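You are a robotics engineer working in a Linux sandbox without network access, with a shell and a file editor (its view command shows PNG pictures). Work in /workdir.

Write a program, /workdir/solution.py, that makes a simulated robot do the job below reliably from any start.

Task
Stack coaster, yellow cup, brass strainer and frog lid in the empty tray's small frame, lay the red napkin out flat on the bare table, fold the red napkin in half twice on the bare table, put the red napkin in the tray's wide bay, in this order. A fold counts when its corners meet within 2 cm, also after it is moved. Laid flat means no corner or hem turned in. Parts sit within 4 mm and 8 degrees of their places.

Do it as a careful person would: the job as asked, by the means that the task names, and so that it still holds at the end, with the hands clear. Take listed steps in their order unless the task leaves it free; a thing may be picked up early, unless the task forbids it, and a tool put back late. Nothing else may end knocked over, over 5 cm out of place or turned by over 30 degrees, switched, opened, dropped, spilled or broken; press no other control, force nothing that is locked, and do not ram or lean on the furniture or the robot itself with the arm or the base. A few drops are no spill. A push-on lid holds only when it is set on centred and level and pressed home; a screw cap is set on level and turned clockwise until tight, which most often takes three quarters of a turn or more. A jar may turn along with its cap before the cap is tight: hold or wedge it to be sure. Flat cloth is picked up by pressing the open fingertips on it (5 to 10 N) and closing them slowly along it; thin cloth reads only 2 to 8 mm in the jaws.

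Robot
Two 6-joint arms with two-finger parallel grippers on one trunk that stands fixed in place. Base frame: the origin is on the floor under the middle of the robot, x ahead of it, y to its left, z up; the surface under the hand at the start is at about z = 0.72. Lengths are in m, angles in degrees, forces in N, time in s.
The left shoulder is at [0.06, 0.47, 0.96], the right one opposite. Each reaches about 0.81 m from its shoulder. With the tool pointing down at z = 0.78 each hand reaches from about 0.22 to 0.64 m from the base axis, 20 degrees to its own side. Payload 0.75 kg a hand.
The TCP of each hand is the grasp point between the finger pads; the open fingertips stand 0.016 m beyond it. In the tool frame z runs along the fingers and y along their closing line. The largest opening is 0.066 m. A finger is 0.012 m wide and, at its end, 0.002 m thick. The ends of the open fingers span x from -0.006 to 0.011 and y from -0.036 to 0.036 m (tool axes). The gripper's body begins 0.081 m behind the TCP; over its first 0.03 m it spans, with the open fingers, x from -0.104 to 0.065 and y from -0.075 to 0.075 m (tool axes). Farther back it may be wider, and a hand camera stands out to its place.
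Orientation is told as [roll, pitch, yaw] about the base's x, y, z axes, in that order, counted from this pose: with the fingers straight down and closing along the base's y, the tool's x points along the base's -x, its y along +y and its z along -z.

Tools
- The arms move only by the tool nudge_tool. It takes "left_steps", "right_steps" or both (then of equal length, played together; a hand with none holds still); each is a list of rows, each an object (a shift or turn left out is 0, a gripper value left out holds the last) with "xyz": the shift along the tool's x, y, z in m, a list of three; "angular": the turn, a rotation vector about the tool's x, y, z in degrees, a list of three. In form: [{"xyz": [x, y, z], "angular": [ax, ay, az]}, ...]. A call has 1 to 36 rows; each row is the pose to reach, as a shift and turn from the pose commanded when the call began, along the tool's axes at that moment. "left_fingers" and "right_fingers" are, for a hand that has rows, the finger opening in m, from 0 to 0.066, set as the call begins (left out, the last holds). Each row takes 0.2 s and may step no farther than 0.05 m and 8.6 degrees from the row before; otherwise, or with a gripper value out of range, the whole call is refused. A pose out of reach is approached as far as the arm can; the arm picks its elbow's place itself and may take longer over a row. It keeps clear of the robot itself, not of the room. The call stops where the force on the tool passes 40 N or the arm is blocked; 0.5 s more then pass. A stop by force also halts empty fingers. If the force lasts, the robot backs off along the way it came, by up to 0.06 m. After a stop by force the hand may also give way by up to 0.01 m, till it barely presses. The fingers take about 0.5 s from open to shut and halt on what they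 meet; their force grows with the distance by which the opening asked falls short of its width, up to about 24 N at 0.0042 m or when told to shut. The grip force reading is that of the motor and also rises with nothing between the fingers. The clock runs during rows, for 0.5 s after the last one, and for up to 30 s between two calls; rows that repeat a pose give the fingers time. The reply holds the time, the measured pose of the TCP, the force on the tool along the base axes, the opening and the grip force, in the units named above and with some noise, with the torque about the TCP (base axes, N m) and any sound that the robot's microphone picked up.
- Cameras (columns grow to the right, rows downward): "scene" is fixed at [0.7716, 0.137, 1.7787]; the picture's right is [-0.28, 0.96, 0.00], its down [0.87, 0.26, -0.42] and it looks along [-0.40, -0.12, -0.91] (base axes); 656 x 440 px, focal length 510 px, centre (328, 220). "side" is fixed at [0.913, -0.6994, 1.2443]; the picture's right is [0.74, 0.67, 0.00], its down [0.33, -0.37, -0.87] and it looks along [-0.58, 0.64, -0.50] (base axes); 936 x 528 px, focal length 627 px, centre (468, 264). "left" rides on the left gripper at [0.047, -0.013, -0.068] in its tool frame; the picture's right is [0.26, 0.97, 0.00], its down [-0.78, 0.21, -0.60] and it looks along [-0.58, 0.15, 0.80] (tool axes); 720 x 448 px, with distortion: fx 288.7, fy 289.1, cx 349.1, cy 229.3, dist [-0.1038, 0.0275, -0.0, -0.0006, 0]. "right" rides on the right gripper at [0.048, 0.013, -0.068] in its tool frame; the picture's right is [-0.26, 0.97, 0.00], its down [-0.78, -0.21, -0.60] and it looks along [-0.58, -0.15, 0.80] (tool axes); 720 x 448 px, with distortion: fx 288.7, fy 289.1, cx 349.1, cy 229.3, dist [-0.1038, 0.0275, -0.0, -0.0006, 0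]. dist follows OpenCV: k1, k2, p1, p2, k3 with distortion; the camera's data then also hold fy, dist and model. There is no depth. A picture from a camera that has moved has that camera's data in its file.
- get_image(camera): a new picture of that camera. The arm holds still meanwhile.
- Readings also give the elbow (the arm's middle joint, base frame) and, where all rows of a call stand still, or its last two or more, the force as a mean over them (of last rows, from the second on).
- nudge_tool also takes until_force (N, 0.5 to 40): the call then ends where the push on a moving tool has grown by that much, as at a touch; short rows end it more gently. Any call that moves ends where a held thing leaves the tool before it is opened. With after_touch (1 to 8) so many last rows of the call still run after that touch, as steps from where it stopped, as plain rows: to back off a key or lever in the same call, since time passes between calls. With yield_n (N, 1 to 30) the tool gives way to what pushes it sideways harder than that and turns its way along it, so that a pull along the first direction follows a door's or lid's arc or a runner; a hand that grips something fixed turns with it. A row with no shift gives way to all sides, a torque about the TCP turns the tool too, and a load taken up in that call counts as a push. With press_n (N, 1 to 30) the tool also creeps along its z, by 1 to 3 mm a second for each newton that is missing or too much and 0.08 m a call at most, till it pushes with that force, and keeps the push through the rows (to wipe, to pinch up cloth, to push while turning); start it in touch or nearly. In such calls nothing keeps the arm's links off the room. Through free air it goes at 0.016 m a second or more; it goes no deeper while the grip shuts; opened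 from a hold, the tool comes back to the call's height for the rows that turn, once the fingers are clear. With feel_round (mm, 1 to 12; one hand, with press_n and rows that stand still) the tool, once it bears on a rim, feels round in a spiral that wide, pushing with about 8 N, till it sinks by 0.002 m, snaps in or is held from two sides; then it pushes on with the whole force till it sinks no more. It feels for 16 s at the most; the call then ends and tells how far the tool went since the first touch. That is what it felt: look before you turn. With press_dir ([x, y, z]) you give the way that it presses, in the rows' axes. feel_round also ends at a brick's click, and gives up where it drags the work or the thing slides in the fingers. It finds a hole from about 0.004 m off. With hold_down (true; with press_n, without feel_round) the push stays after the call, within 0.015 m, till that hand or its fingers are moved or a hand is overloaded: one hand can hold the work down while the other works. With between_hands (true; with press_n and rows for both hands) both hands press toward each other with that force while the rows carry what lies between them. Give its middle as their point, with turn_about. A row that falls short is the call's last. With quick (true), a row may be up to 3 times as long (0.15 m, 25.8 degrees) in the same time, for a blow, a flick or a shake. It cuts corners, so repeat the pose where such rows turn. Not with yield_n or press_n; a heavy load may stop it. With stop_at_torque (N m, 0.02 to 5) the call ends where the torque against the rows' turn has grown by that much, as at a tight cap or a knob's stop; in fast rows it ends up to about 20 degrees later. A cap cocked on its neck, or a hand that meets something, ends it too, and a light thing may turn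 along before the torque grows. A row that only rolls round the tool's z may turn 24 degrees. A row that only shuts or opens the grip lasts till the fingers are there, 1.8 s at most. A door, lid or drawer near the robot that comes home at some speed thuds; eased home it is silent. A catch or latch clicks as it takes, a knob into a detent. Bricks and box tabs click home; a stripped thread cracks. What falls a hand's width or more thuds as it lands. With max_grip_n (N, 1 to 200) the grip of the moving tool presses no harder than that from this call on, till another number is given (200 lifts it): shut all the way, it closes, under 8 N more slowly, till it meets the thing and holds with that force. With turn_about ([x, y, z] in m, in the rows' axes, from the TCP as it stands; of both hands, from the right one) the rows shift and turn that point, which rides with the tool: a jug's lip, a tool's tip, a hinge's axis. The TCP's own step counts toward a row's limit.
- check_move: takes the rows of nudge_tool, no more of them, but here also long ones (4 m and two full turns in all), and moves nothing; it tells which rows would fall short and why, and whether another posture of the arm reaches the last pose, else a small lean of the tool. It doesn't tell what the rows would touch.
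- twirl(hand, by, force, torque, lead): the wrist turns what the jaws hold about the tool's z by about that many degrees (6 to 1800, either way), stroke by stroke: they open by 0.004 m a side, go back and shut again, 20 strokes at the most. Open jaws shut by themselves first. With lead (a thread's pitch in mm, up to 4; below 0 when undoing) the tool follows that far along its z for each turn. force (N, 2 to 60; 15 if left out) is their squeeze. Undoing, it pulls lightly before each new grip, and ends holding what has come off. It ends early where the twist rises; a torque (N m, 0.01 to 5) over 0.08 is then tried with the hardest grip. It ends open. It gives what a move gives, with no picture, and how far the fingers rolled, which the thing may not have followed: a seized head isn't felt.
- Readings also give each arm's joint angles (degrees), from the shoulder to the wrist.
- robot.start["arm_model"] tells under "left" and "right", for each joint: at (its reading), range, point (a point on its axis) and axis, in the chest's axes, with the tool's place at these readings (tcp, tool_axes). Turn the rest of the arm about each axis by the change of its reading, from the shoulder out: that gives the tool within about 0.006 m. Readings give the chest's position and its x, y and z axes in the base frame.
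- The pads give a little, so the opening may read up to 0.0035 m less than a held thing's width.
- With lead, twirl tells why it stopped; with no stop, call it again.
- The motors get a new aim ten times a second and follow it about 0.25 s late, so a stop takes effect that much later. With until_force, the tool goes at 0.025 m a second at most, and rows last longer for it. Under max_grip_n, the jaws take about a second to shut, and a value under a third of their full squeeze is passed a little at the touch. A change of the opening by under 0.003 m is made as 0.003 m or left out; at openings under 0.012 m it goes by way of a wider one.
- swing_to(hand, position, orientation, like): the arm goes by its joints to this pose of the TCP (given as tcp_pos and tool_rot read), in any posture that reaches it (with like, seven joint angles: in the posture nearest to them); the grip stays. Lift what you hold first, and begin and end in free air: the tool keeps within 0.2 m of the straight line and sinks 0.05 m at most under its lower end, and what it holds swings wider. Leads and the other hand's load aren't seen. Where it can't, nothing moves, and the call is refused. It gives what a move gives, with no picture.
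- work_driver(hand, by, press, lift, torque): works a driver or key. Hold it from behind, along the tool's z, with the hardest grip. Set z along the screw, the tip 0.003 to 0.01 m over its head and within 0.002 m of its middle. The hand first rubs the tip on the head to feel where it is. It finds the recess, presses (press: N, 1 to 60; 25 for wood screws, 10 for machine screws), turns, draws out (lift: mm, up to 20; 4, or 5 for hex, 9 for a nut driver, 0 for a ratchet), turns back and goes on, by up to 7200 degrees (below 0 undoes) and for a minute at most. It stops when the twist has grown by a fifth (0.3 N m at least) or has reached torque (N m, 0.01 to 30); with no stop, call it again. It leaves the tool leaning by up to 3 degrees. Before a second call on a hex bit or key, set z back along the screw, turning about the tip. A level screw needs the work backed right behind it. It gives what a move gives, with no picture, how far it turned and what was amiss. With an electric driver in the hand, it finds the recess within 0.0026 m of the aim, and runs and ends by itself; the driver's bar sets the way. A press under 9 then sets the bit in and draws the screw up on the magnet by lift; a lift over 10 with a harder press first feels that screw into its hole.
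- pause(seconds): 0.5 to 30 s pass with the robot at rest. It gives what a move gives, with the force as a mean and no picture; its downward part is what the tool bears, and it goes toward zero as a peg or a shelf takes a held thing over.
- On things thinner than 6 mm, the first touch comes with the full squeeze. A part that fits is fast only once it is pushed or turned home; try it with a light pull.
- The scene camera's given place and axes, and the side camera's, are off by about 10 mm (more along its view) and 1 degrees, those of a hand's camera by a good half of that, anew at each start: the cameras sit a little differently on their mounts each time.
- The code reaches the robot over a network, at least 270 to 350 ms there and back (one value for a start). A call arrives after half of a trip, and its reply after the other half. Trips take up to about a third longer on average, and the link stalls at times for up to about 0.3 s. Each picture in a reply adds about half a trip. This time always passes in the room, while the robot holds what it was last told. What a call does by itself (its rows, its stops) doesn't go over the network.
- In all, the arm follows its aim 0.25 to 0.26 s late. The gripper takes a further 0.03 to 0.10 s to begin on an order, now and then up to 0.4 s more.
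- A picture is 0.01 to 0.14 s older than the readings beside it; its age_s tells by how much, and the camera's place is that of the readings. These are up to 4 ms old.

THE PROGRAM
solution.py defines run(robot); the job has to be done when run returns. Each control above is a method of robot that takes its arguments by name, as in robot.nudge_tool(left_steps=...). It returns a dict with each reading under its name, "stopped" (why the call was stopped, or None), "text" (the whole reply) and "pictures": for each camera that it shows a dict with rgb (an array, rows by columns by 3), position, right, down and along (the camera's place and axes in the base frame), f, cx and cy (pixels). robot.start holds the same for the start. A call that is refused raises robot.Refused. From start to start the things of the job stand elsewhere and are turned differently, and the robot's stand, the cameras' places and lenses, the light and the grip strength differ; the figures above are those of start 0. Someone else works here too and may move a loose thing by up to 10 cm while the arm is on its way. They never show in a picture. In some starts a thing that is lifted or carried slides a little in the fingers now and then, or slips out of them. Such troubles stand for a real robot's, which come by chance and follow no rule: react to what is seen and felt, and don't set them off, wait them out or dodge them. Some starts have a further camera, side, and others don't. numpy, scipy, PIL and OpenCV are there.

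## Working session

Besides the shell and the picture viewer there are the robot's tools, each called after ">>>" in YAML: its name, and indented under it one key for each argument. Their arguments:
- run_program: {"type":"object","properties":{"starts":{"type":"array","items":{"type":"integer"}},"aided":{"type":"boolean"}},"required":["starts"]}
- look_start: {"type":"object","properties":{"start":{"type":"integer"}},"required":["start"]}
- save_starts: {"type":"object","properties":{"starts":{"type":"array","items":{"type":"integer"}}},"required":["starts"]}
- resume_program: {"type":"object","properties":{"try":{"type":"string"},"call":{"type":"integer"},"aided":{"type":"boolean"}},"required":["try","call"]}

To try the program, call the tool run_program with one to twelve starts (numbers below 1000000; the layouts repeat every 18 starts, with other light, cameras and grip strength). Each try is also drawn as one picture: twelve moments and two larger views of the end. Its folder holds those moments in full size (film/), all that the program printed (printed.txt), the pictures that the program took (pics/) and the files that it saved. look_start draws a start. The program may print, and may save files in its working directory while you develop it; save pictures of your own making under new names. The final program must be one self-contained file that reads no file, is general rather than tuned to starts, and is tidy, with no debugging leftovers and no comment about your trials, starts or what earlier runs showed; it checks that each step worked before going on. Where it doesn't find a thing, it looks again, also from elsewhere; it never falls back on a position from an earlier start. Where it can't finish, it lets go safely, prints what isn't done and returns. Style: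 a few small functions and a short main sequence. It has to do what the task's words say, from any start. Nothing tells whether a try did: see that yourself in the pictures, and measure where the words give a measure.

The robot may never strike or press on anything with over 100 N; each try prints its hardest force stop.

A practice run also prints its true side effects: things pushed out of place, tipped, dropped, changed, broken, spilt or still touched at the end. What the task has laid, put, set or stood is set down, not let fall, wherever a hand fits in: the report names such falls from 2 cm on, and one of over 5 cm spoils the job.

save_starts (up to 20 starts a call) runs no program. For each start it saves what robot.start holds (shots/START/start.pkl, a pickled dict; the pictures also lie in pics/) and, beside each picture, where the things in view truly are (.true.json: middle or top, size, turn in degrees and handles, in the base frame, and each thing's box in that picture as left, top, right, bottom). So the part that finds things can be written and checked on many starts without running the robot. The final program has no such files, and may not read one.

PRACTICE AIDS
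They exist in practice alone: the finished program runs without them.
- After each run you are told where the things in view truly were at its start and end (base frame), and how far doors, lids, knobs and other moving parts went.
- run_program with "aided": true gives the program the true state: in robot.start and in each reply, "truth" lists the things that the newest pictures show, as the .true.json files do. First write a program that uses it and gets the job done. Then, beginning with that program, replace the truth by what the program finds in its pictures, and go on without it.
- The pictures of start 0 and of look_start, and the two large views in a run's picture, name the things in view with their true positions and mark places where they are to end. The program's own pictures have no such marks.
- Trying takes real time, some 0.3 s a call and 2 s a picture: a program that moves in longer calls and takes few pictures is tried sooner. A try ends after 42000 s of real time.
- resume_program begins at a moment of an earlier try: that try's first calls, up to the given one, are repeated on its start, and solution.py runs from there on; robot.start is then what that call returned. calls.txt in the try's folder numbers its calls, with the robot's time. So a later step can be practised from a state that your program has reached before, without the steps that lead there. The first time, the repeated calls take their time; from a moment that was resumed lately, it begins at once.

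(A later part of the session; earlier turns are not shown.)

View /workdir/tmp/v.png

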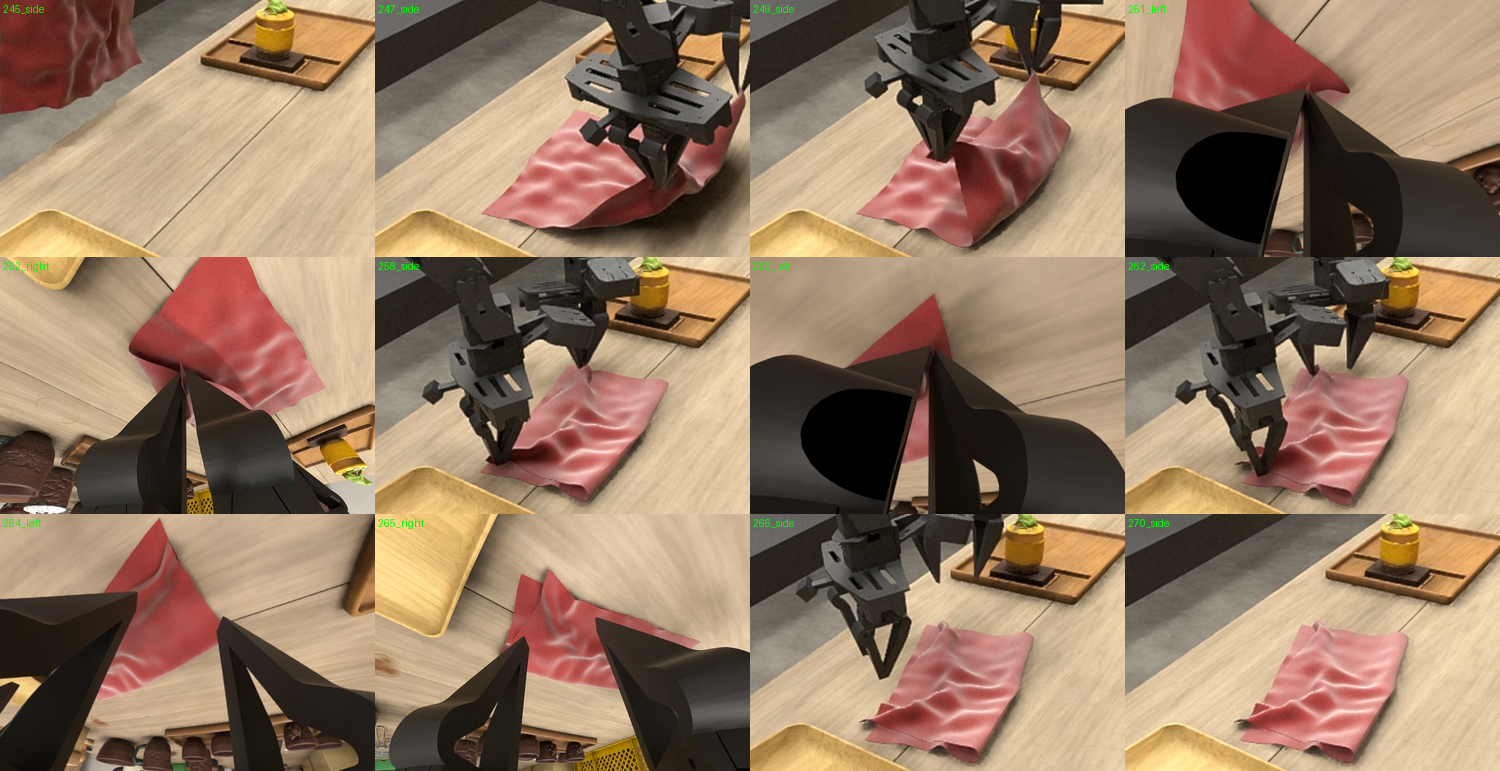

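```bash
cd /workdir && cat src/f_cloth.py src/h_fold.py
```

```text
# ---------------------------------------------------------------- seeing and gripping the napkin

SIDE = 0.268                 # length of a hem as it lies
HOLD = 0.121                 # half the distance between two hands that hold a hem by its corners


class Outline:
    """The napkin's outline in a square area of a picture, taken to lie at a height over the table."""

    def __init__(self, view, middle, half, height=0.003):
        cell = max(0.0007, half / 280)
        points = grid(middle[:2] - half, middle[:2] + half, cell, height)
        tints, seen = view.from_above(points)
        red = ndimage.binary_opening(seen & (tints[..., 0] - tints[..., 1] > .4))
        rims = cv2.findContours(red.astype(np.uint8), cv2.RETR_EXTERNAL, cv2.CHAIN_APPROX_NONE)[0]
        rim = max(rims, key=cv2.contourArea, default=np.zeros((1, 1, 2), np.int32))
        column, row = rim[:, 0].T
        run = np.r_[0, np.cumsum(norm(np.diff(points[row, column], axis=0)))]
        even = np.searchsorted(run, np.arange(0, run[-1] + 1e-6, 0.001)).clip(0, len(run) - 1)
        self.rim = points[row, column][even]
        self.real = ndimage.binary_erosion(seen, iterations=4)[row, column][even]
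        self.area = cv2.contourArea(rim) * cell ** 2
        inside = cv2.fillPoly(np.zeros(red.shape, np.uint8), [rim], 1)
        self.middle = points[inside > 0].mean(0)
        self.inner = points[::4, ::4][ndimage.distance_transform_edt(inside)[::4, ::4] * cell > .026]

    def tips(self, span=22, widest=125):
        """Its corners anticlockwise, each a point and the heading into the cloth, as judged over span mm of rim."""
        back, ahead = (unit(np.roll(self.rim, step, 0) - self.rim) for step in (span, -span))
        sharp = np.where(np.cross(ahead, back)[:, 2] > 0, dot(back, ahead), -1) + 1e-9 * np.arange(len(back))
        peaks = (sharp == ndimage.maximum_filter1d(sharp, 2 * span, mode="wrap")) & (sharp > np.cos(np.radians(widest)))
        found = []
        for index in np.flatnonzero(peaks & ndimage.minimum_filter1d(self.real, span, mode="wrap")):
            near, inward = np.take(self.rim, index + np.arange(-6, 7), 0, mode="wrap"), back[index] + ahead[index]
            found.append((near[np.argmin(near @ inward)], heading(inward)))
        return found

    def tip_near(self, point, within, **options):
        """The corner that is nearest to a point, or None."""
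        near = [tip for tip in self.tips(**options) if norm((tip[0] - point)[:2]) < within]
        return min(near, key=lambda tip: norm((tip[0] - point)[:2]), default=None)

    def farthest(self, corner, way):
        """The point of the rim near a corner that lies farthest along a way; None if that is out of sight."""
        near = norm((self.rim - corner)[:, :2]) < .045
        index = np.argmax(self.rim @ way + near)
        return self.rim[index] if near[index] and self.real[index] else None

    def fills(self, length, width, slack):
        """Whether it is about a rectangle of this size."""
        size = sorted(cv2.minAreaRect(self.rim[:, :2].astype(np.float32))[1])
        return np.allclose(size, [width, length], atol=slack) and self.area > (.92 - 6 * slack) * size[0] * size[1]

    def corners(self):
        """Its outermost points near left, near right, far right and far left."""
        yaw = wrap(cv2.minAreaRect(self.rim[:, :2].astype(np.float32))[2], 90)
        return np.array([self.rim[np.argmax(self.rim @ toward(yaw + 135 + 90 * k))] for k in range(4)])


def overview(rig, height=0.003):
    """The napkin's outline in the scene picture."""
    return Outline(look_over(rig), np.array([rig.room.edge + .2, TRAY.place[1] - .3]), 0.5, height)


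def pinch_pose(tip, inward, bite, yaw, lean):
    """The fingertips on the table either side of a corner, reaching in from its tip as far as the bite."""
    pose = hand_pose([0, 0, 0], yaw, lean)
    end = apply(pose, np.outer(np.linspace(-.006, .011, 18), [1, 0, 0]))
    low = end[:, 2].min()
    return shifted(pose, at_height(tip + toward(inward) * (bite - max(end[end[:, 2] < low + .003] @ toward(inward))), -low))


def stance(rig, arm, tip, inward, width=0.05, bite=0.023, lean=10, outward=False):
    """What the easiest pinch of a corner costs, and its pose as a function of the corner's place."""
    options = [(2 * abs(turn_) + abs(tilt - lean), inward + 180 * outward + turn_, tilt)
               for turn_ in range(-30, 31, 5) for tilt in range(-20, 51, 5)]
    poses = np.array([pinch_pose(tip, inward, bite, yaw, tilt) for _, yaw, tilt in options])
    over = rig.room.arm_strain(arm, poses, width)[1].max(1)
    brink = poses[:, 0, 3] - np.abs(poses[:, 0, 1]) * width / 2 < rig.room.edge
    costs = np.array([cost for cost, *_ in options]) + 3000 * np.maximum(over + .003, 0) + NO_WAY * (brink | (over > .005))
    return costs.min(), lambda place: pinch_pose(place, inward, bite, *options[costs.argmin()][1:])


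def has_cloth(*arms):
    return all(.0006 < arm.width < .012 for arm in arms)


def close_ups(rig, corners, width):
    """Looks at a corner with each hand, and returns where they truly are; None if one is not there."""
    rig.travel({arm: aimed(at_height(tip, 0), yaw, -5, .08) for arm, (tip, yaw) in corners.items()}, over=.1, grip=width)
    found = {arm: Outline(rig.look(arm), tip, .07).tip_near(tip, .03) for arm, (tip, _) in corners.items()}
    return found if all(found.values()) else None


def sweep(rig, goals, width):
    """Sets the open fingertips on the table and shuts them on the cloth between them."""
    rig.steer(lifted(goals, .03), give=(0.003, 10, 10, 5), grip=width, max_grip_n=200)
    rig.lower(goals, hover=.014, within=.002)
    for arm in goals:
        rig.press(arm, 6, 3)
        arm.floor = np.clip(arm.tip[2] - goals[arm][2, 3] + .001, -.005, .002)
        for force in (6, 4, 3):
            if arm.width > .012:
                rig.press(arm, force, 2, grip=0)
    return has_cloth(*goals)


def pinch_corners(rig, corners):
    """Takes a corner of a single layer in each hand."""
    found = close_ups(rig, {arm: (tip, heading(stance(rig, arm, tip, inward)[1](tip)[:3, 1]) - 90)
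                            for arm, (tip, inward) in corners.items()}, 0.05)
    if found is None:
        return False
    plans = {arm: stance(rig, arm, found[arm][0], corners[arm][1]) for arm in found}
    return all(cost < NO_WAY for cost, _ in plans.values()) and sweep(
        rig, {arm: pose(found[arm][0]) for arm, (_, pose) in plans.items()}, 0.05)


def let_go(rig, arms, width=0.045):
    rig.stay(arms, grip=width)
    rig.steer(lifted(now(arms), .05), give=FREE, speed=0.08)


def hem(rig, site, ahead, height, lean):
    """Both hands holding a hem by its corners, ahead of a point and at a height."""
    return {arm: hand_pose(site + [ahead, HOLD * side, height + arm.floor], -45 * side, lean)
            for arm, side in zip(rig.arms, (1, -1))}


# ---------------------------------------------------------------- folding the napkin
# For each fold the hands pinch both ends of the middle line and lift the napkin by it. Then they draw it
# toward the robot and down, so that the two hanging halves come to lie on each other.
P = {}

RIDGE = (0.001, 20, 6, 3)    # how readily hands yield that hold such a line
# Stations of the two draws: distance from the end, height, and tilt of the hands.
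FIRST_DRAW = [(.21, .15, 10), (.21, .125, 10), (.16, .095, 10), (.11, .08, 15), (.055, .055, 25), (0, .02, 35)]
SECOND_DRAW = [(.24, .145, 25), (.24, .135, 25), (.16, .112, 25), (.1, .088, 25), (.05, .057, 25), (0, .02, 25)]

# Where a hand pinches: between which corners, how far toward the second one and how far in from the rim;
# the lean that it likes; and by how much the cloth that it draws in from the two sides may differ.
Pinch = namedtuple("Pinch", "corners bias inset lean slack")


def radial(arm, point, line):
    """The heading along a line that points away from the arm's shoulder."""
    outward = heading(point - arm.shoulder)
    return outward + wrap(line - outward, 180)


def side_axes(corners, pinch):
    """The directions along the side that is to be pinched, and out of the cloth there."""
    first, second = corners[list(pinch.corners)]
    along = unit(second - first)
    return along, np.cross(along, UP) * np.sign(np.cross(along, UP) @ (first - corners.mean(0)))


def side_ends(outlines, corners, pinch):
    """Both ends of the side that is to be pinched, each in the outline for its corner; None where hidden."""
    along, out = side_axes(corners, pinch)
    return [outlines[k].farthest(corners[k], way * along + .3 * out) for k, way in zip(pinch.corners, (-1, 1))]


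def corner_outlines(rig, corners, line):
    """The napkin's outline at each corner, as the hand on that side sees it from above."""
    outlines = {}
    for pair in ((0, 1), (3, 2)):
        rig.travel({arm: aimed(at_height(corners[k], 0), radial(arm, corners.mean(0), line), 0, .09)
                    for arm, k in zip(rig.arms, pair)}, over=.07, grip=.06)
        for arm, k in zip(rig.arms, pair):
            outlines[k] = Outline(rig.look(arm), .6 * corners[k] + .4 * corners.mean(0), .14)
    return outlines


def side_middle(outlines, corners, pinch):
    """The point that is to be pinched, or None if the rim is not where it was."""
    (along, out), ends = side_axes(corners, pinch), side_ends(outlines, corners, pinch)
    if any(end is None for end in ends):
        return None
    middle = np.mean(ends, 0) + along * pinch.bias
    rim = np.vstack([outlines[k].rim[outlines[k].real] for k in pinch.corners]) - middle
    rim = rim[(np.abs(rim @ along) < .03) & (np.abs(rim @ out) < .035)]
    DBG('ends', *pinch.corners, ends, middle, along, out, rim)
    return at_height(middle + out * (np.median(rim @ out) - pinch.inset), .002) if len(rim) > 30 else None


def edge_pose(point, yaw, lean):
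    """A hand with the lowest part of its fingertips on a point."""
    return hand_pose(point, yaw, lean) @ frame(position=[-.0025 - .0085 * np.clip(lean / 8, -1, 1), 0, 0])


def line_grips(rig, points, pinches, width):
    """Both hands' poses on two points: in reach, clear of each other and leaning about as they would like."""
    leans, line = np.arange(-50, 51, 5), heading(points[0] - points[1])
    picks = np.indices((len(leans), len(leans))).reshape(2, -1)
    poses = {arm: np.array([edge_pose(point, radial(arm, np.mean(points, 0), line), lean) for lean in leans])[pick]
             for arm, point, pick in zip(rig.arms, points, picks)}
    strain = rig.room.strain(poses, {arm: width for arm in rig.arms}).max(1)
    best = np.argmin(((leans[picks].T - [pinch.lean for pinch in pinches]) ** 2).sum(1) / 1e6 + strain)
    DBG('grips', leans[picks[:, best]], strain[best], points)
    return {arm: poses[arm][best] for arm in poses} if strain[best] < Room.MARGIN else None


def bear_down(rig, shifts, force, grip=None):
    """Presses the hands on the table while their fingertips swing along it, about the point where the arm gives."""
    swings = {arm: np.r_[shift[:2], 0, np.cross(shift, UP) / .28] for arm, shift in shifts.items()}
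    down = -unit(sum(arm.pose[2, :3] for arm in shifts))
    rig.send({arm: [arm.row(nudged(arm.sent, swing * share)) for share in (.5, 1, 1)] for arm, swing in swings.items()},
             grip, {"press_n": force, "press_dir": down.tolist()})


def land(rig, arm, goal, force):
    """Presses the open fingertips on the cloth, again and again until they are centred on the goal."""
    aim, inward = goal, unit((arm.shoulder - goal[:3, 3]) * [1, 1, 0])
    for attempt in range(4):
        for height in (.05, .03)[not attempt:]:
            rig.move(lifted({arm: aim}, height))
        rig.move({arm: aim}, speed=0.04, free=False)
        bear_down(rig, {arm: inward * force * P.get('k', .0007)}, force)
        miss = (arm.tip - goal[:3, 3]) * [1, 1, 0]
        DBG('land', arm, goal)
        if abs(miss @ goal[:3, 1]) < .0015 and norm(miss) < .004:
            break
        aim = shifted(aim, -miss)


def iron(rig, arm, goal):
    """Presses the cloth flat between the places where the fingers are to pinch it."""
    for width in (.026, .004):
        rig.move(lifted({arm: goal}, .025), grip=width)
        rig.move({arm: goal}, speed=0.04, free=False)
        rig.press(arm, 10, 3)
        rig.move(lifted({arm: goal}, .04))


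def pinch_line(rig, goals, width, force, ironed):
    """Shuts both hands on the cloth at once, so that one ridge rises between them."""
    rig.travel(lifted(goals, .04), over=.06, give=RIDGE, grip=width, max_grip_n=200)
    for arm in ironed:
        iron(rig, arm, goals[arm])
        rig.move(lifted({arm: goals[arm]}, .04), grip=width)
    DBG('before', goals, width)
    for arm in sorted(goals, key=lambda arm: goals[arm][0, 3]):
        land(rig, arm, goals[arm], force)
    DBG('stage', goals, width)
    for narrower in np.arange(width - .008, .015, -.0079):
        bear_down(rig, {arm: (goals[arm][:3, 3] - arm.tip) * P.get('gain', .8) for arm in goals}, force, narrower)
        DBG('stage', goals, width)
    rig.stay(rig.arms, grip=0)


def uneven(rig, before, goals, pinches, width):
    """The hands that hold no cloth, or have not drawn it in alike from both sides."""
    corners, view, arms = before.corners(), rig.look(), []
    after = [Outline(view, corner, .07) for corner in corners]
    for arm, pinch in zip(rig.arms, pinches):
        along, drift = side_axes(corners, pinch)[0], arm.tip - goals[arm][:3, 3]
        ends = zip(side_ends([before] * 4, corners, pinch), side_ends(after, corners, pinch), (1, -1))
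        drawn = [way * (now_ - then - drift) @ along for then, now_, way in ends if then is not None and now_ is not None]
        DBG('drawn', arm, drawn)
        even = drawn and np.ptp(drawn) < pinch.slack and abs(np.mean(drawn) + .004 - width / 2) < .0065
        arms += [] if even and has_cloth(arm) else [arm]
    return arms


def pinch_middle(rig, pinches, width, force, ironed=()):
    """Pinches the napkin's middle line; lets go and begins again while the pinch is uneven."""
    for attempt in range(4):
        outline = overview(rig)
        corners = outline.corners()
        outlines = corner_outlines(rig, corners, heading(side_axes(corners, pinches[0])[1]))
        points = [side_middle(outlines, corners, pinch) for pinch in pinches]
        goals = all(point is not None for point in points) and line_grips(rig, points, pinches, width + .008)
        if goals:
            pinch_line(rig, goals, width, force, ironed)
            ironed = uneven(rig, outline, goals, pinches, width)
            if not ironed or (attempt == 3 and has_cloth(*rig.arms)):
                return True
            bear_down(rig, {arm: 0 * UP for arm in rig.arms}, force, width)
            let_go(rig, rig.arms, width)
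    return False


def carried(held, place, yaw, tilt):
    """The hands that hold a line, moved so that it lies at a place across a heading, and tilted toward that."""
    left, right = (pose[:3, 3] for pose in held.values())
    motion = level(place, yaw) @ np.linalg.inv(level(at_height((left + right) / 2, 0), heading(left - right) - 90))
    return {arm: nudged(motion @ pose, np.r_[0, 0, 0, -toward(yaw + 90) * np.radians(tilt)]) for arm, pose in held.items()}


def draw_stations(held, end, way):
    return [carried(held, end + [ahead, 0, height], 0, tilt) for ahead, height, tilt in way]


def easiest_end(rig, held, way, ends):
    """Of these ends of a draw, each with a cost, the one for which the hands have to turn aside least."""
    def cost(option):
        stations = fill(draw_stations(held, option[1], way), 0.04, 12)
        eased, strain = rig.ease(stations, RIDGE)
        twist = max(norm(gap(planned[arm], poses[arm])[1][::2]) for planned, poses in zip(stations, eased) for arm in held)
        return option[0] + 15 * strain + .2 * twist

    return min(ends, key=cost)[1]


def draw_down(rig, way, ends, pull=0.0):
    """Lifts the pinched line, pulls it taut, draws the napkin down toward the robot and lets go."""
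    line = rig.left.tip - rig.right.tip
    held = {arm: shifted(arm.pose, unit(line) * pull * side) for arm, side in zip(rig.arms, (1, -1))}
    (ahead, height, tilt), yaw, end = way[0], wrap(heading(line) - 90), easiest_end(rig, held, way, ends)
    first, last = at_height(rig.right.tip + line / 2, height), end + [ahead, 0, height]
    rig.steer(lifted(held, .03), give=RIDGE, speed=0.08)
    rig.steer(lifted(held, height - .005), give=RIDGE, speed=0.08)
    rig.steer(*[carried(held, first + (last - first) * share ** 2, yaw * (1 - share), tilt * share)
                for share in (.25, .5, .75, 1)], give=RIDGE, speed=0.1)
    DBG('over', end)
    rig.steer(*draw_stations(held, end, way[1:]), give=RIDGE, speed=0.06)
    DBG('down', end)
    rig.stay(rig.arms, grip=.025)
    rig.steer({arm: shifted(arm.pose, [-.012, 0, .03]) for arm in rig.arms}, speed=0.05)
    rig.steer(lifted(now(rig.arms), .05), give=FREE)


def ends_near(room, x, y, half):
    """Points where a draw of this half width can end, each with its distance from the best place."""
    x = max(room.edge + .016, x)
    low, high = lane(room, x, half)
    return [(abs(aside - y) + ahead, at_height([x + ahead, aside], 0))
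            for aside in np.linspace(max(low, -.1), max(min(high, .07), low), 13) for ahead in (0, .02)]


def fold_once(rig):
    """Folds the flat napkin in half, to one side of the robot's middle."""
    if not pinch_middle(rig, [Pinch(corners, P.get('b1', -.002), .012, 15, .009) for corners in ((0, 3), (1, 2))], .04, 8):
        return False
    ends = ends_near(rig.room, .33, P.get('y1', .045), SIDE / 2 + .012)
    draw_down(rig, FIRST_DRAW, [(cost + 5 * max(0, .03 - abs(end[1])), end) for cost, end in ends], .007)
    return overview(rig).fills(.283, .143, .018)


def fold_again(rig, side):
    """Folds the strip in half. The hand on this side takes the far hems, well inside so that both come along."""
    pinches = [Pinch((2, 3), 0, .035, -15, .016), Pinch((1, 0), 0, .008, 20, .007)][::side]
    if not pinch_middle(rig, pinches, .056, 10, [rig.arms[side > 0]] * P.get('iron', 1)):
        return False
    draw_down(rig, SECOND_DRAW, ends_near(rig.room, .32, .05 * side, SIDE / 4 + .02))
    return overview(rig).fills(.15, .145, .025)


# ---------------------------------------------------------------- squaring and stowing the napkin

def open_corner(rig, arm, guess, outward):
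    """The folded napkin's open corner, as far out as its outermost tip and midway between its layers. Or None."""
    rig.travel({arm: aimed(at_height(guess, 0), outward, -5, .09)}, over=.1, grip=OPEN)
    outline = Outline(rig.look(arm), guess, .08, .004)
    if not outline.tip_near(guess, .04, span=40):
        return None
    rim = outline.rim[outline.real]
    far = max(rim @ toward(outward))
    rim = rim[rim @ toward(outward) > far - .04]
    meet = sum(way * max(rim @ way) for way in (toward(outward + 45), toward(outward - 45)))
    return at_height(meet + toward(outward) * (far - meet @ toward(outward)), 0)


def lift_packet(rig, arm, side):
    """Gathers the four corners at the far end of this side, which brings them into line, and lifts the napkin."""
    for attempt in range(3):
        corners = overview(rig).corners()
        guess = corners[3 if side > 0 else 2]
        outward = heading(guess - corners.mean(0))
        corner = open_corner(rig, arm, guess, outward)
        cost, pose = (NO_WAY, None) if corner is None else stance(rig, arm, corner, outward + 180, OPEN, P.get('bite', .028), 0, True)
        if cost < NO_WAY and sweep(rig, {arm: pose(corner)}, OPEN):
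            rig.steer(*[{arm: shifted(arm.pose, UP * rise - toward(outward) * back)}
                        for rise, back in ((.04, 0), (.13, .03), (.22, .07))], free=False)
            return has_cloth(arm)
        let_go(rig, [arm], OPEN)
    return False


def lay_packet(rig, arm, corner, yaw):
    """Draws the hanging napkin down along a heading, so that its open corner comes to lie at this point."""
    def hand(back, height, lean):
        return {arm: hand_pose(corner - toward(yaw) * back + UP * height, yaw, lean)}

    rig.steer(hand(.21, .22, 0), free=False)
    rig.steer(hand(.2, .17, 0), hand(.16, .145, 15), hand(.095, .115, 15), hand(.033, .055, 25), speed=0.1, free=False)
    rig.steer(hand(0, .012, 25), speed=0.05)
    let_go(rig, [arm], .04)
    return overview(rig).fills(.143, .137, .02)


def square_up(rig, side):
    """Brings the folded napkin's corners together, and lays it down with them at its far left."""
    arm, x = rig.arms[side < 0], lay_site(rig.room)[0]
    corner = at_height([x + .16, min(lane(rig.room, x, .05)[1], .09 + .07 * side)], 0)
    return lift_packet(rig, arm, side) and lay_packet(rig, arm, corner, 45)


def fold_napkin(rig):
    """Lays the napkin out and folds it twice; begins anew if a fold does not come out."""
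    for attempt in range(P.get('tries', 3)):
        lay_out(rig)
        if fold_once(rig):
            side = 1 if overview(rig).middle[1] > 0 else -1
            if fold_again(rig, side) and square_up(rig, side):
                return
        let_go(rig, rig.arms)
    raise Trouble("the corners do not meet")


def stow(rig):
    """Lays the folded napkin in the tray's wide bay."""
    if not lift_packet(rig, rig.left, 1):
        raise Trouble("cannot pick up the folded napkin")
    corner, yaw = apply(TRAY.pose, [.066, -.022, .007]), TRAY.yaw - 45
    rig.steer(lifted(now([rig.left]), .09), {rig.left: hand_pose(corner - toward(yaw) * .12 + UP * .31, yaw, 15)}, free=False)
    if not lay_packet(rig, rig.left, corner, yaw):
        raise Trouble("the napkin has come unfolded")


def DBG(*a):
    pass
```

```bash
cd /workdir && cat src/a_base.py src/b1_room.py src/b2_robot.py
```

```text
"""Stacks a guest tea set in its tray, then lays out, folds and stows the napkin.

The scene camera finds things and checks each step; the hand cameras calibrate the arms
and measure close up. A hand's pose is that of the point between its fingertips.
Lengths are in metres and angles in degrees unless a comment says otherwise.
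"""
import copy
from collections import namedtuple
from contextlib import suppress
from functools import partial

import cv2
import numpy as np
from scipy import ndimage
from scipy.optimize import least_squares
from scipy.spatial.transform import Rotation

TABLE = 0.72                 # height of the table top
TIP = 0.016                  # fingertips beyond the TCP
OPEN = 0.066                 # largest finger opening
UP = np.array([0.0, 0.0, 1.0])


class Trouble(Exception):
    """A step that could not be done."""


# ---------------------------------------------------------------- geometry

def turn(vector):
    """Rotation matrix of a rotation vector in radians."""
    return cv2.Rodrigues(np.asarray(vector, float))[0]


def frame(rotation=np.eye(3), position=(0, 0, 0)):
    pose = np.eye(4)
    pose[:3, :3], pose[:3, 3] = rotation, position
    return pose


def level(position, yaw=0.0):
    return frame(turn(UP * np.radians(yaw)), position)


def hand_pose(tip, yaw=0.0, lean=0.0):
    """Fingers down, closing across the heading yaw and leaning toward it."""
    return level(tip, yaw) @ frame(turn([0, -np.radians(lean), 0]) @ np.diag([-1.0, 1, -1]))


def aimed(target, yaw, lean, away):
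    """A hand pose at a distance from the target, which then shows clear of the fingers in its camera."""
    return hand_pose(target, yaw, lean) @ frame(position=[0.3 * away - 0.014, 0, -away])


def shifted(pose, by):
    return frame(position=by) @ pose


def nudged(pose, change):
    """The pose after a shift and a turn (radians) about its own origin."""
    return frame(turn(change[3:]) @ pose[:3, :3], pose[:3, 3] + change[:3])


def apply(pose, points):
    return np.asarray(points) @ pose[:3, :3].T + pose[:3, 3]


def gap(a, b):
    """Shift and rotation vector (radians) from pose a to pose b, in base axes."""
    return b[:3, 3] - a[:3, 3], Rotation.from_matrix(b[:3, :3] @ a[:3, :3].T).as_rotvec()


def between(a, b, share):
    shift, spin = gap(a, b)
    return frame(turn(spin * share) @ a[:3, :3], a[:3, 3] + shift * share)


def norm(v):
    return np.linalg.norm(v, axis=-1)


def dot(a, b):
    return np.sum(a * b, axis=-1)


def unit(v):
    return v / (norm(v)[..., None] + 1e-12)


def heading(v):
    return np.degrees(np.arctan2(v[1], v[0]))


def toward(yaw):
    return np.array([np.cos(np.radians(yaw)), np.sin(np.radians(yaw)), 0.0])


def wrap(angle, period=360):
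    return (angle + period / 2) % period - period / 2


def at_height(point, height):
    return np.array([point[0], point[1], TABLE + height])


# ---------------------------------------------------------------- keeping clear

def hand_balls():
    """Balls that enclose a hand, fingers first: x, y, z and radius in its frame, and the side it opens to."""
    fingers = [(0, side * r / 2, -back, r, side) for back, r in ((.03, .009), (.055, .015), (.08, .021))
               for side in (-1, 1)]
    rail = [(x, y, -.11, .017, 0) for x in (-.015, .015) for y in (-.06, -.03, 0, .03, .06)]
    camera = [(x, y, -.093, .016, 0) for x in (.04, .053) for y in (-.012, .012)]
    rest = [(-.05, 0, -.125, .025, 0), (-.085, 0, -.125, .028, 0), (-.085, 0, -.15, .025, 0),
            (0, 0, -.15, .04, 0), (0, 0, -.19, .04, 0)]
    return np.array(fingers + rail + camera + rest)


class Room:
    """What the arms must keep clear of, and how far poses fail to."""

    BALLS = hand_balls()
    RADII = np.r_[BALLS[:, 3], [.04] * 5]
    MARGIN = 0.007

    def __init__(self):
        self.boxes, self.edge = {}, None
        self.put("platform", [-.04, 0, .81], [.218, .62, .05])

    def put(self, name, middle, half, yaw=0.0):
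        self.boxes[name] = (level(middle, yaw), np.array(half))

    def top_near(self, point, radius):
        """The height of the tallest thing on the table within a radius of a point."""
        return max([TABLE] + [pose[2, 3] + half[2] for pose, half in self.boxes.values() if norm(
            np.maximum(np.abs((point - pose[:3, 3]) @ pose[:3, :2]) - half[:2], 0)) <= radius])

    def bare(self, points, margin):
        """Whether all points lie on the bare table, with a margin to its edge and to the things on it."""
        return all(point[0] > self.edge + margin and self.top_near(point, margin) == TABLE for point in points)

    def arm_strain(self, arm, poses, width):
        """For a stack of poses: the centres of the arm's balls, and by how much each limit is passed."""
        elbow, wrist, angles = arm.posture(poses)
        local = self.BALLS[:, :3] + np.outer(self.BALLS[:, 4], [0, width / 2, 0])
        hand = np.einsum("nij,kj->nki", poses[:, :3, :3], local) + poses[:, None, :3, 3]
        balls = np.hstack([hand, wrist[:, None] + (elbow - wrist)[:, None] * np.linspace(0, 1, 5)[:, None]])
        span = norm(wrist - arm.shoulder)[:, None]
        down, aside = angles[:, 1:2] * np.cos(np.radians(angles[:, :1])), angles[:, 1:2] * np.sin(np.radians(angles[:, :1]))
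        over = [span - 0.57, 0.2 - span, (np.abs(angles[:, 1:]) - [118, 162]) / 500, (29 - down - np.hypot(aside, 10)) / 500,
                (TABLE + self.MARGIN + self.RADII - balls[..., 2])[:, 6:]]
        for pose, half in self.boxes.values():
            beyond = np.abs((balls - pose[:3, 3]) @ pose[:3, :3]) - half
            over.append(self.RADII + self.MARGIN - norm(np.maximum(beyond, 0)) - np.minimum(beyond.max(-1), 0))
        return balls, np.hstack(over)

    def strain(self, poses, widths):
        """By how much each limit is passed, for stacks of poses of one or both arms."""
        parts = [self.arm_strain(arm, poses[arm], widths[arm]) for arm in poses]
        over = [part[1] for part in parts]
        if len(parts) == 2:
            apart = norm(parts[0][0][:, :, None] - parts[1][0][:, None]) - self.RADII - self.RADII[:, None]
            over.append(1.5 * self.MARGIN - apart.min(-1))
        return np.maximum(np.hstack(over), 0)

    def ease(self, goals, widths, give, change=None):
        """Poses near the goals that pass no limit, the change that leads to them and the strain left.

        give tells, for each arm that may yield, how readily it does: the shift, then the turns
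        about its heading, its closing line and the vertical.
        """
        scale = np.concatenate([np.r_[[g[0]] * 3, np.radians(g[1:])] for g in give.values()])
        last = np.zeros(len(scale)) if change is None else change
        change, probes = last, np.vstack([np.zeros(len(scale)), np.eye(len(scale)) * 0.01])

        def varied(changes):
            poses = {arm: np.repeat(goal[None], len(changes), 0) for arm, goal in goals.items()}
            for arm, part in zip(give, np.split(changes * scale, len(give), 1)):
                axes = level([0, 0, 0], heading(goals[arm][:3, 1]) - 90)[:3, :3]
                tilt, spin = (Rotation.from_rotvec(part[:, 3:] * share @ axes.T) for share in ([1, 1, 0], [0, 0, 1]))
                poses[arm][:, :3, :3] = (spin * tilt).as_matrix() @ goals[arm][:3, :3]
                poses[arm][:, :3, 3] += part[:, :3]
            return poses

        for count in range(30):
            over = self.strain(varied(change + probes), widths) / 0.001
            slope = (over[1:] - over[0]) / 0.01
            step = np.linalg.solve(slope @ slope.T + np.eye(len(scale)), -slope @ over[0] - change + 0.5 * last)
            if norm(step) < 0.01:
                break
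            change = change + step / max(1, norm(step) / (0.5 * 0.85 ** count))
        poses = varied(change[None])
        return {arm: poses[arm][0] for arm in give}, change, self.strain(poses, widths).max()


# ---------------------------------------------------------------- the robot

# How readily a hand yields, as Room.ease takes it.
FREE = (0.01, 15, 15, 15)    # empty, in the air
HELD = (0, 15, 20, 15)       # with cloth in its fingers
LEVEL = (0, 0, 15, 4)        # both fingertips at one height


class Arm:
    """Kinematics of one arm, with its lag and the errors that its readings do not show."""

    JOINTS = [0, 1, 3, 4, 5, 6]
    # Spread of the errors: joint zeros (radians), base shift, camera shift and turn.
    SPREAD = np.array([.012, .008, .008, .04, .04, .05] + [.006] * 3 + [.004] * 3 + [.008] * 3)
    # How far friction lets each joint trail its command.
    PLAY = np.radians([.15, .65, .42, .1, .12, .1])

    def __init__(self, side, start):
        model, chest = start["arm_model"][side], np.array(start["chest position"])
        self.side = side
        self.zero = np.radians(model["at"])[self.JOINTS]
        self.limits = np.radians(model["range"])[self.JOINTS]
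        self.points = np.array(model["point"])[self.JOINTS] + chest
        self.axes = unit(np.array(model["axis"])[self.JOINTS])
        tool = Rotation.from_matrix(np.array(model["tool_axes"]).T).as_matrix()
        self.tool = frame(tool, model["tcp"] + chest) @ frame(position=UP * TIP)
        self.shoulder = self.points[1]
        self.error, self.wood = np.zeros(len(self.SPREAD)), None
        self.floor = 0.0             # how high the fingertips seem to be when they touch the table
        self.note(start)
        self.play = np.zeros(6)
        self.take_stock()

    def note(self, reply):
        angles = Rotation.from_euler("xyz", reply[self.side + "_tool_rot"], degrees=True)
        tcp = frame(angles.as_matrix() @ np.diag([-1.0, 1, -1]), reply[self.side + "_tcp_pos"])
        self.read = tcp @ frame(position=UP * TIP)
        self.joints = self.solve(self.read, np.radians(reply[self.side + "_joint angles"])[self.JOINTS])[0]
        self.width = reply[self.side + "_grip_width"]

    def take_stock(self):
        """Counts what the hand has missed so far as done, so that the next move makes up for it."""
        self.sent = self.chain(self.joints + self.play)[0]

    def chain(self, joints):
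        """The hand's pose, and a point and the axis of each joint."""
        pose, points, axes = np.eye(4), [], []
        for point, axis, angle in zip(self.points, self.axes, joints - self.zero):
            points.append(apply(pose, point))
            axes.append(pose[:3, :3] @ axis)
            spin = turn(axis * angle)
            pose = pose @ frame(spin, point - spin @ point)
        return pose @ self.tool, np.array(points), np.array(axes)

    def solve(self, pose, joints):
        """Joint angles near the given ones for a pose, and how far they miss it."""
        for _ in range(25):
            now, points, axes = self.chain(joints)
            miss = np.concatenate(gap(now, pose))
            if norm(miss) < 2e-5:
                break
            slope = np.hstack([np.cross(axes, now[:3, 3] - points), axes]).T
            step = slope.T @ np.linalg.solve(slope @ slope.T + 1e-4 * np.eye(6), miss)
            joints = np.clip(joints + step / max(1, 2 * norm(step)), *self.limits.T)
        return joints, norm(miss)

    def posture(self, poses):
        """For a stack of hand poses: elbows, wrists, and the wrist's swing, bend and roll in degrees."""
        fingers = poses[:, :3, 2]
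        wrist = poses[:, :3, 3] - 0.216 * fingers
        span = norm(wrist - self.shoulder)[:, None]
        out = (wrist - self.shoulder) / span
        hinge = unit(np.cross(UP, out))
        along = (span ** 2 + 0.306 ** 2 - 0.3 ** 2) / (2 * span)
        elbow = self.shoulder + out * along + np.cross(out, hinge) * np.sqrt(np.maximum(0.306 ** 2 - along ** 2, 0))
        fore = unit(wrist - elbow)
        axis = unit(np.cross(fore, fingers))
        swing, roll, flat = (np.arctan2(dot(np.cross(a, b), about), dot(a, b)) for a, b, about in (
            (hinge, axis, fore), (axis, poses[:, :3, 1], fingers), (hinge, poses[:, :3, 1], fingers)))
        bend = np.arccos(np.clip(dot(fore, fingers), -1, 1))
        return elbow, wrist, np.degrees([swing, bend, flat + wrap(roll - flat, 2 * np.pi)]).T

    def halfway(self, a, b):
        """A pose between two, on the way round that the wrist can roll."""
        outward = np.array([heading(pose[:3, 3] - self.shoulder) for pose in (a, b)])
        first, last = outward + wrap([heading(pose[:3, 1]) - 90 for pose in (a, b)] - outward)
        half = np.r_[0, 0, 0, UP * np.radians(last - first) / 2]
        return between(nudged(a, half), nudged(b, -half), 0.5)

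    def true_pose(self, joints, error):
        return shifted(self.chain(joints + error[:6])[0], error[6:9])

    @property
    def pose(self):
        return self.true_pose(self.joints, self.error)

    @property
    def tip(self):
        return self.pose[:3, 3]

    def pressing(self, force):
        """The options that make a call press straight down."""
        return {"press_n": force, "press_dir": (-self.pose[2, :3]).tolist()}

    def outline(self):
        """Centres and radii of balls that cover the whole arm."""
        elbow, wrist, _ = self.posture(self.pose[None])
        links = np.vstack([np.linspace(wrist[0], elbow[0], 12), np.linspace(elbow[0], self.shoulder, 10)])
        hand = Room.BALLS[:, :3] + np.outer(Room.BALLS[:, 4], [0, self.width / 2, 0])
        tips = [(0, side * self.width / 2, -back) for side in (-1, 1) for back in (.005, .017, .042)]
        return (np.vstack([apply(self.pose, np.vstack([hand, tips])), links]),
                np.r_[Room.BALLS[:, 3], [.005, .007, .012] * 2, [.03] * 12, [.045] * 10])

    def lead(self, poses):
        """Commands that take the hand truly through the poses, each with the joints' share of play."""
        joints, anchor, play, last, out = self.joints, self.joints, self.play, self.sent, []
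        for pose in poses:
            joints = self.solve(shifted(pose, -self.error[6:9]), joints + self.error[:6])[0] - self.error[:6]
            moved = np.abs(joints - anchor) > 0.001
            play = np.where(moved, self.PLAY * np.sign(joints - anchor), play)
            anchor = np.where(moved, joints, anchor)
            command = self.chain(anchor + play)[0]
            shift, spin = gap(last, command)
            last = between(last, command, 1 / max(1, norm(shift) / 0.046, norm(spin) / 0.11))
            out.append((last, play))
        return out

    def row(self, command):
        """The step from the last command to this one, as nudge_tool takes it."""
        step = frame(position=UP * TIP) @ np.linalg.inv(self.sent) @ command @ frame(position=-UP * TIP)
        return {"xyz": step[:3, 3].tolist(),
                "angular": Rotation.from_matrix(step[:3, :3]).as_rotvec(degrees=True).tolist()}


class Rig:
    """Both arms and the cameras."""

    def __init__(self, robot):
        self.robot = robot
        self.left, self.right = Arm("left", robot.start), Arm("right", robot.start)
        self.arms = (self.left, self.right)
        self.room, self.stand = Room(), Stand()

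    def look(self, arm=None):
        """A new picture from a hand's camera, or else from the scene camera."""
        mount = arm or self.stand
        picture = self.robot.get_image(camera=mount.side)["pictures"][mount.side]
        return View(picture, mount, [other for other in self.arms if other is not arm])

    def ease(self, stations, give, grip=None, alone=False):
        """The stations, changed so as to keep clear and in reach, and the worst strain that is left."""
        eased, change, worst = [], None, 0.0
        widths = {arm: arm.width if grip is None or arm not in stations[0] else grip for arm in self.arms}
        for goals in stations:
            others = {} if alone else now(self.arms)
            poses, change, strain = self.room.ease({**others, **goals}, widths, {arm: give for arm in goals}, change)
            eased.append(poses)
            worst = max(worst, strain)
        return eased, worst

    def steer(self, *stations, give=HELD, **options):
        """A move on which the hands turn aside as far as they must, and pass by a station that stops them."""
        way = fill([now(stations[0]), *stations], 0.04, 12)
        way, strain = self.ease(way, give, options.get("grip"))
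        if strain > Room.MARGIN:
            raise Trouble("no clear way for the arms")
        for attempt in range(3):
            if self.move(*way, **options):
                return True
            reached = np.argmin([sum(norm(arm.tip - goal[:3, 3]) for arm, goal in goals.items()) for goals in way])
            way = way[reached + 2:] or way[-1:]
        return False

    def travel(self, goals, over=0.13, give=FREE, speed=0.17, **options):
        """Takes the hands up to a height over the table, across and down to their goals."""
        def raised(pose):
            return shifted(pose, UP * max(0, TABLE + over - pose[2, 3]))

        first, last = ({arm: raised(poses[arm]) for arm in goals} for poses in (now(goals), goals))
        halfway = {arm: arm.halfway(first[arm], last[arm]) for arm in goals}
        return self.steer(first, halfway, last, goals, give=give, speed=speed, **options)

    def move(self, *stations, speed=0.14, grip=None, free=True, **options):
        """Takes the hands through stations, each a pose for every moving arm. True unless stopped.

        What a free move misses, the next one makes up for; not so where a touch may hold it back.
        """
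        arms = list(stations[0])
        dense = fill([now(arms), *stations], 0.2 * speed, 5.0)
        plans = {arm: arm.lead([station[arm] for station in dense]) for arm in arms}
        for first in range(0, len(dense), 27):
            part = {arm: plan[first:first + 27] for arm, plan in plans.items()}
            if not self.send({arm: [arm.row(pose) for pose, _ in plan] for arm, plan in part.items()}, grip, options):
                return False
            for arm, plan in part.items():
                arm.sent, arm.play = plan[-1]
        for arm in arms:
            if free:
                arm.take_stock()
        return True

    def send(self, rows, grip, options):
        call = dict(options)
        for arm in rows:
            call[arm.side + "_steps"] = rows[arm]
            if grip is not None:
                call[arm.side + "_fingers"] = float(grip)
        try:
            reply = self.robot.nudge_tool(**call)
        except self.robot.Refused as refusal:
            raise Trouble(f"a move was refused ({refusal})")
        short = bool(reply["stopped"]) or "out of reach" in reply["text"]
        for arm in self.arms:
            arm.note(reply)
            if arm in rows and (short or "press_n" in options):
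                arm.take_stock()
        return not short

    def lower(self, goals, hover=0.005, within=0.0012, point=(0, 0, 0)):
        """Stops over the goals to correct what a point of the hand misses, then goes down. False if held up."""
        def off(arm):
            return norm(apply(arm.pose - goals[arm], point)[:2]) > within

        if not self.move(lifted(goals, hover), speed=0.045):
            return False
        for _ in range(4):
            if arms := list(filter(off, goals)):
                self.move({arm: shifted(goals[arm], UP * (arm.tip[2] - goals[arm][2, 3] - .0005)) for arm in arms})
        return self.move(goals, speed=0.02, free=False) and all(arm.tip[2] < goals[arm][2, 3] + .004 for arm in goals)

    def stay(self, arms, rows=1, grip=None, **options):
        self.send({arm: [{"xyz": [0, 0, 0]}] * rows for arm in arms}, grip, options)

    def press(self, arm, force, rows, grip=None, **options):
        self.stay([arm], rows, grip, **arm.pressing(force), **options)


def now(arms):
    return {arm: arm.pose for arm in arms}


def lifted(poses, height):
    return {arm: shifted(pose, UP * height) for arm, pose in poses.items()}


def fill(stations, shift, spin):
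    """The stations after the first, with more between them so that no step exceeds shift or spin."""
    dense = []
    for last, goals in zip(stations, stations[1:]):
        gaps = [gap(last[arm], goals[arm]) for arm in goals]
        count = max(1, int(np.ceil(max(max(norm(s) / shift, np.degrees(norm(r)) / spin) for s, r in gaps))))
        dense += [{arm: between(last[arm], goals[arm], (k + 1) / count) for arm in goals} for k in range(count)]
    return dense
```

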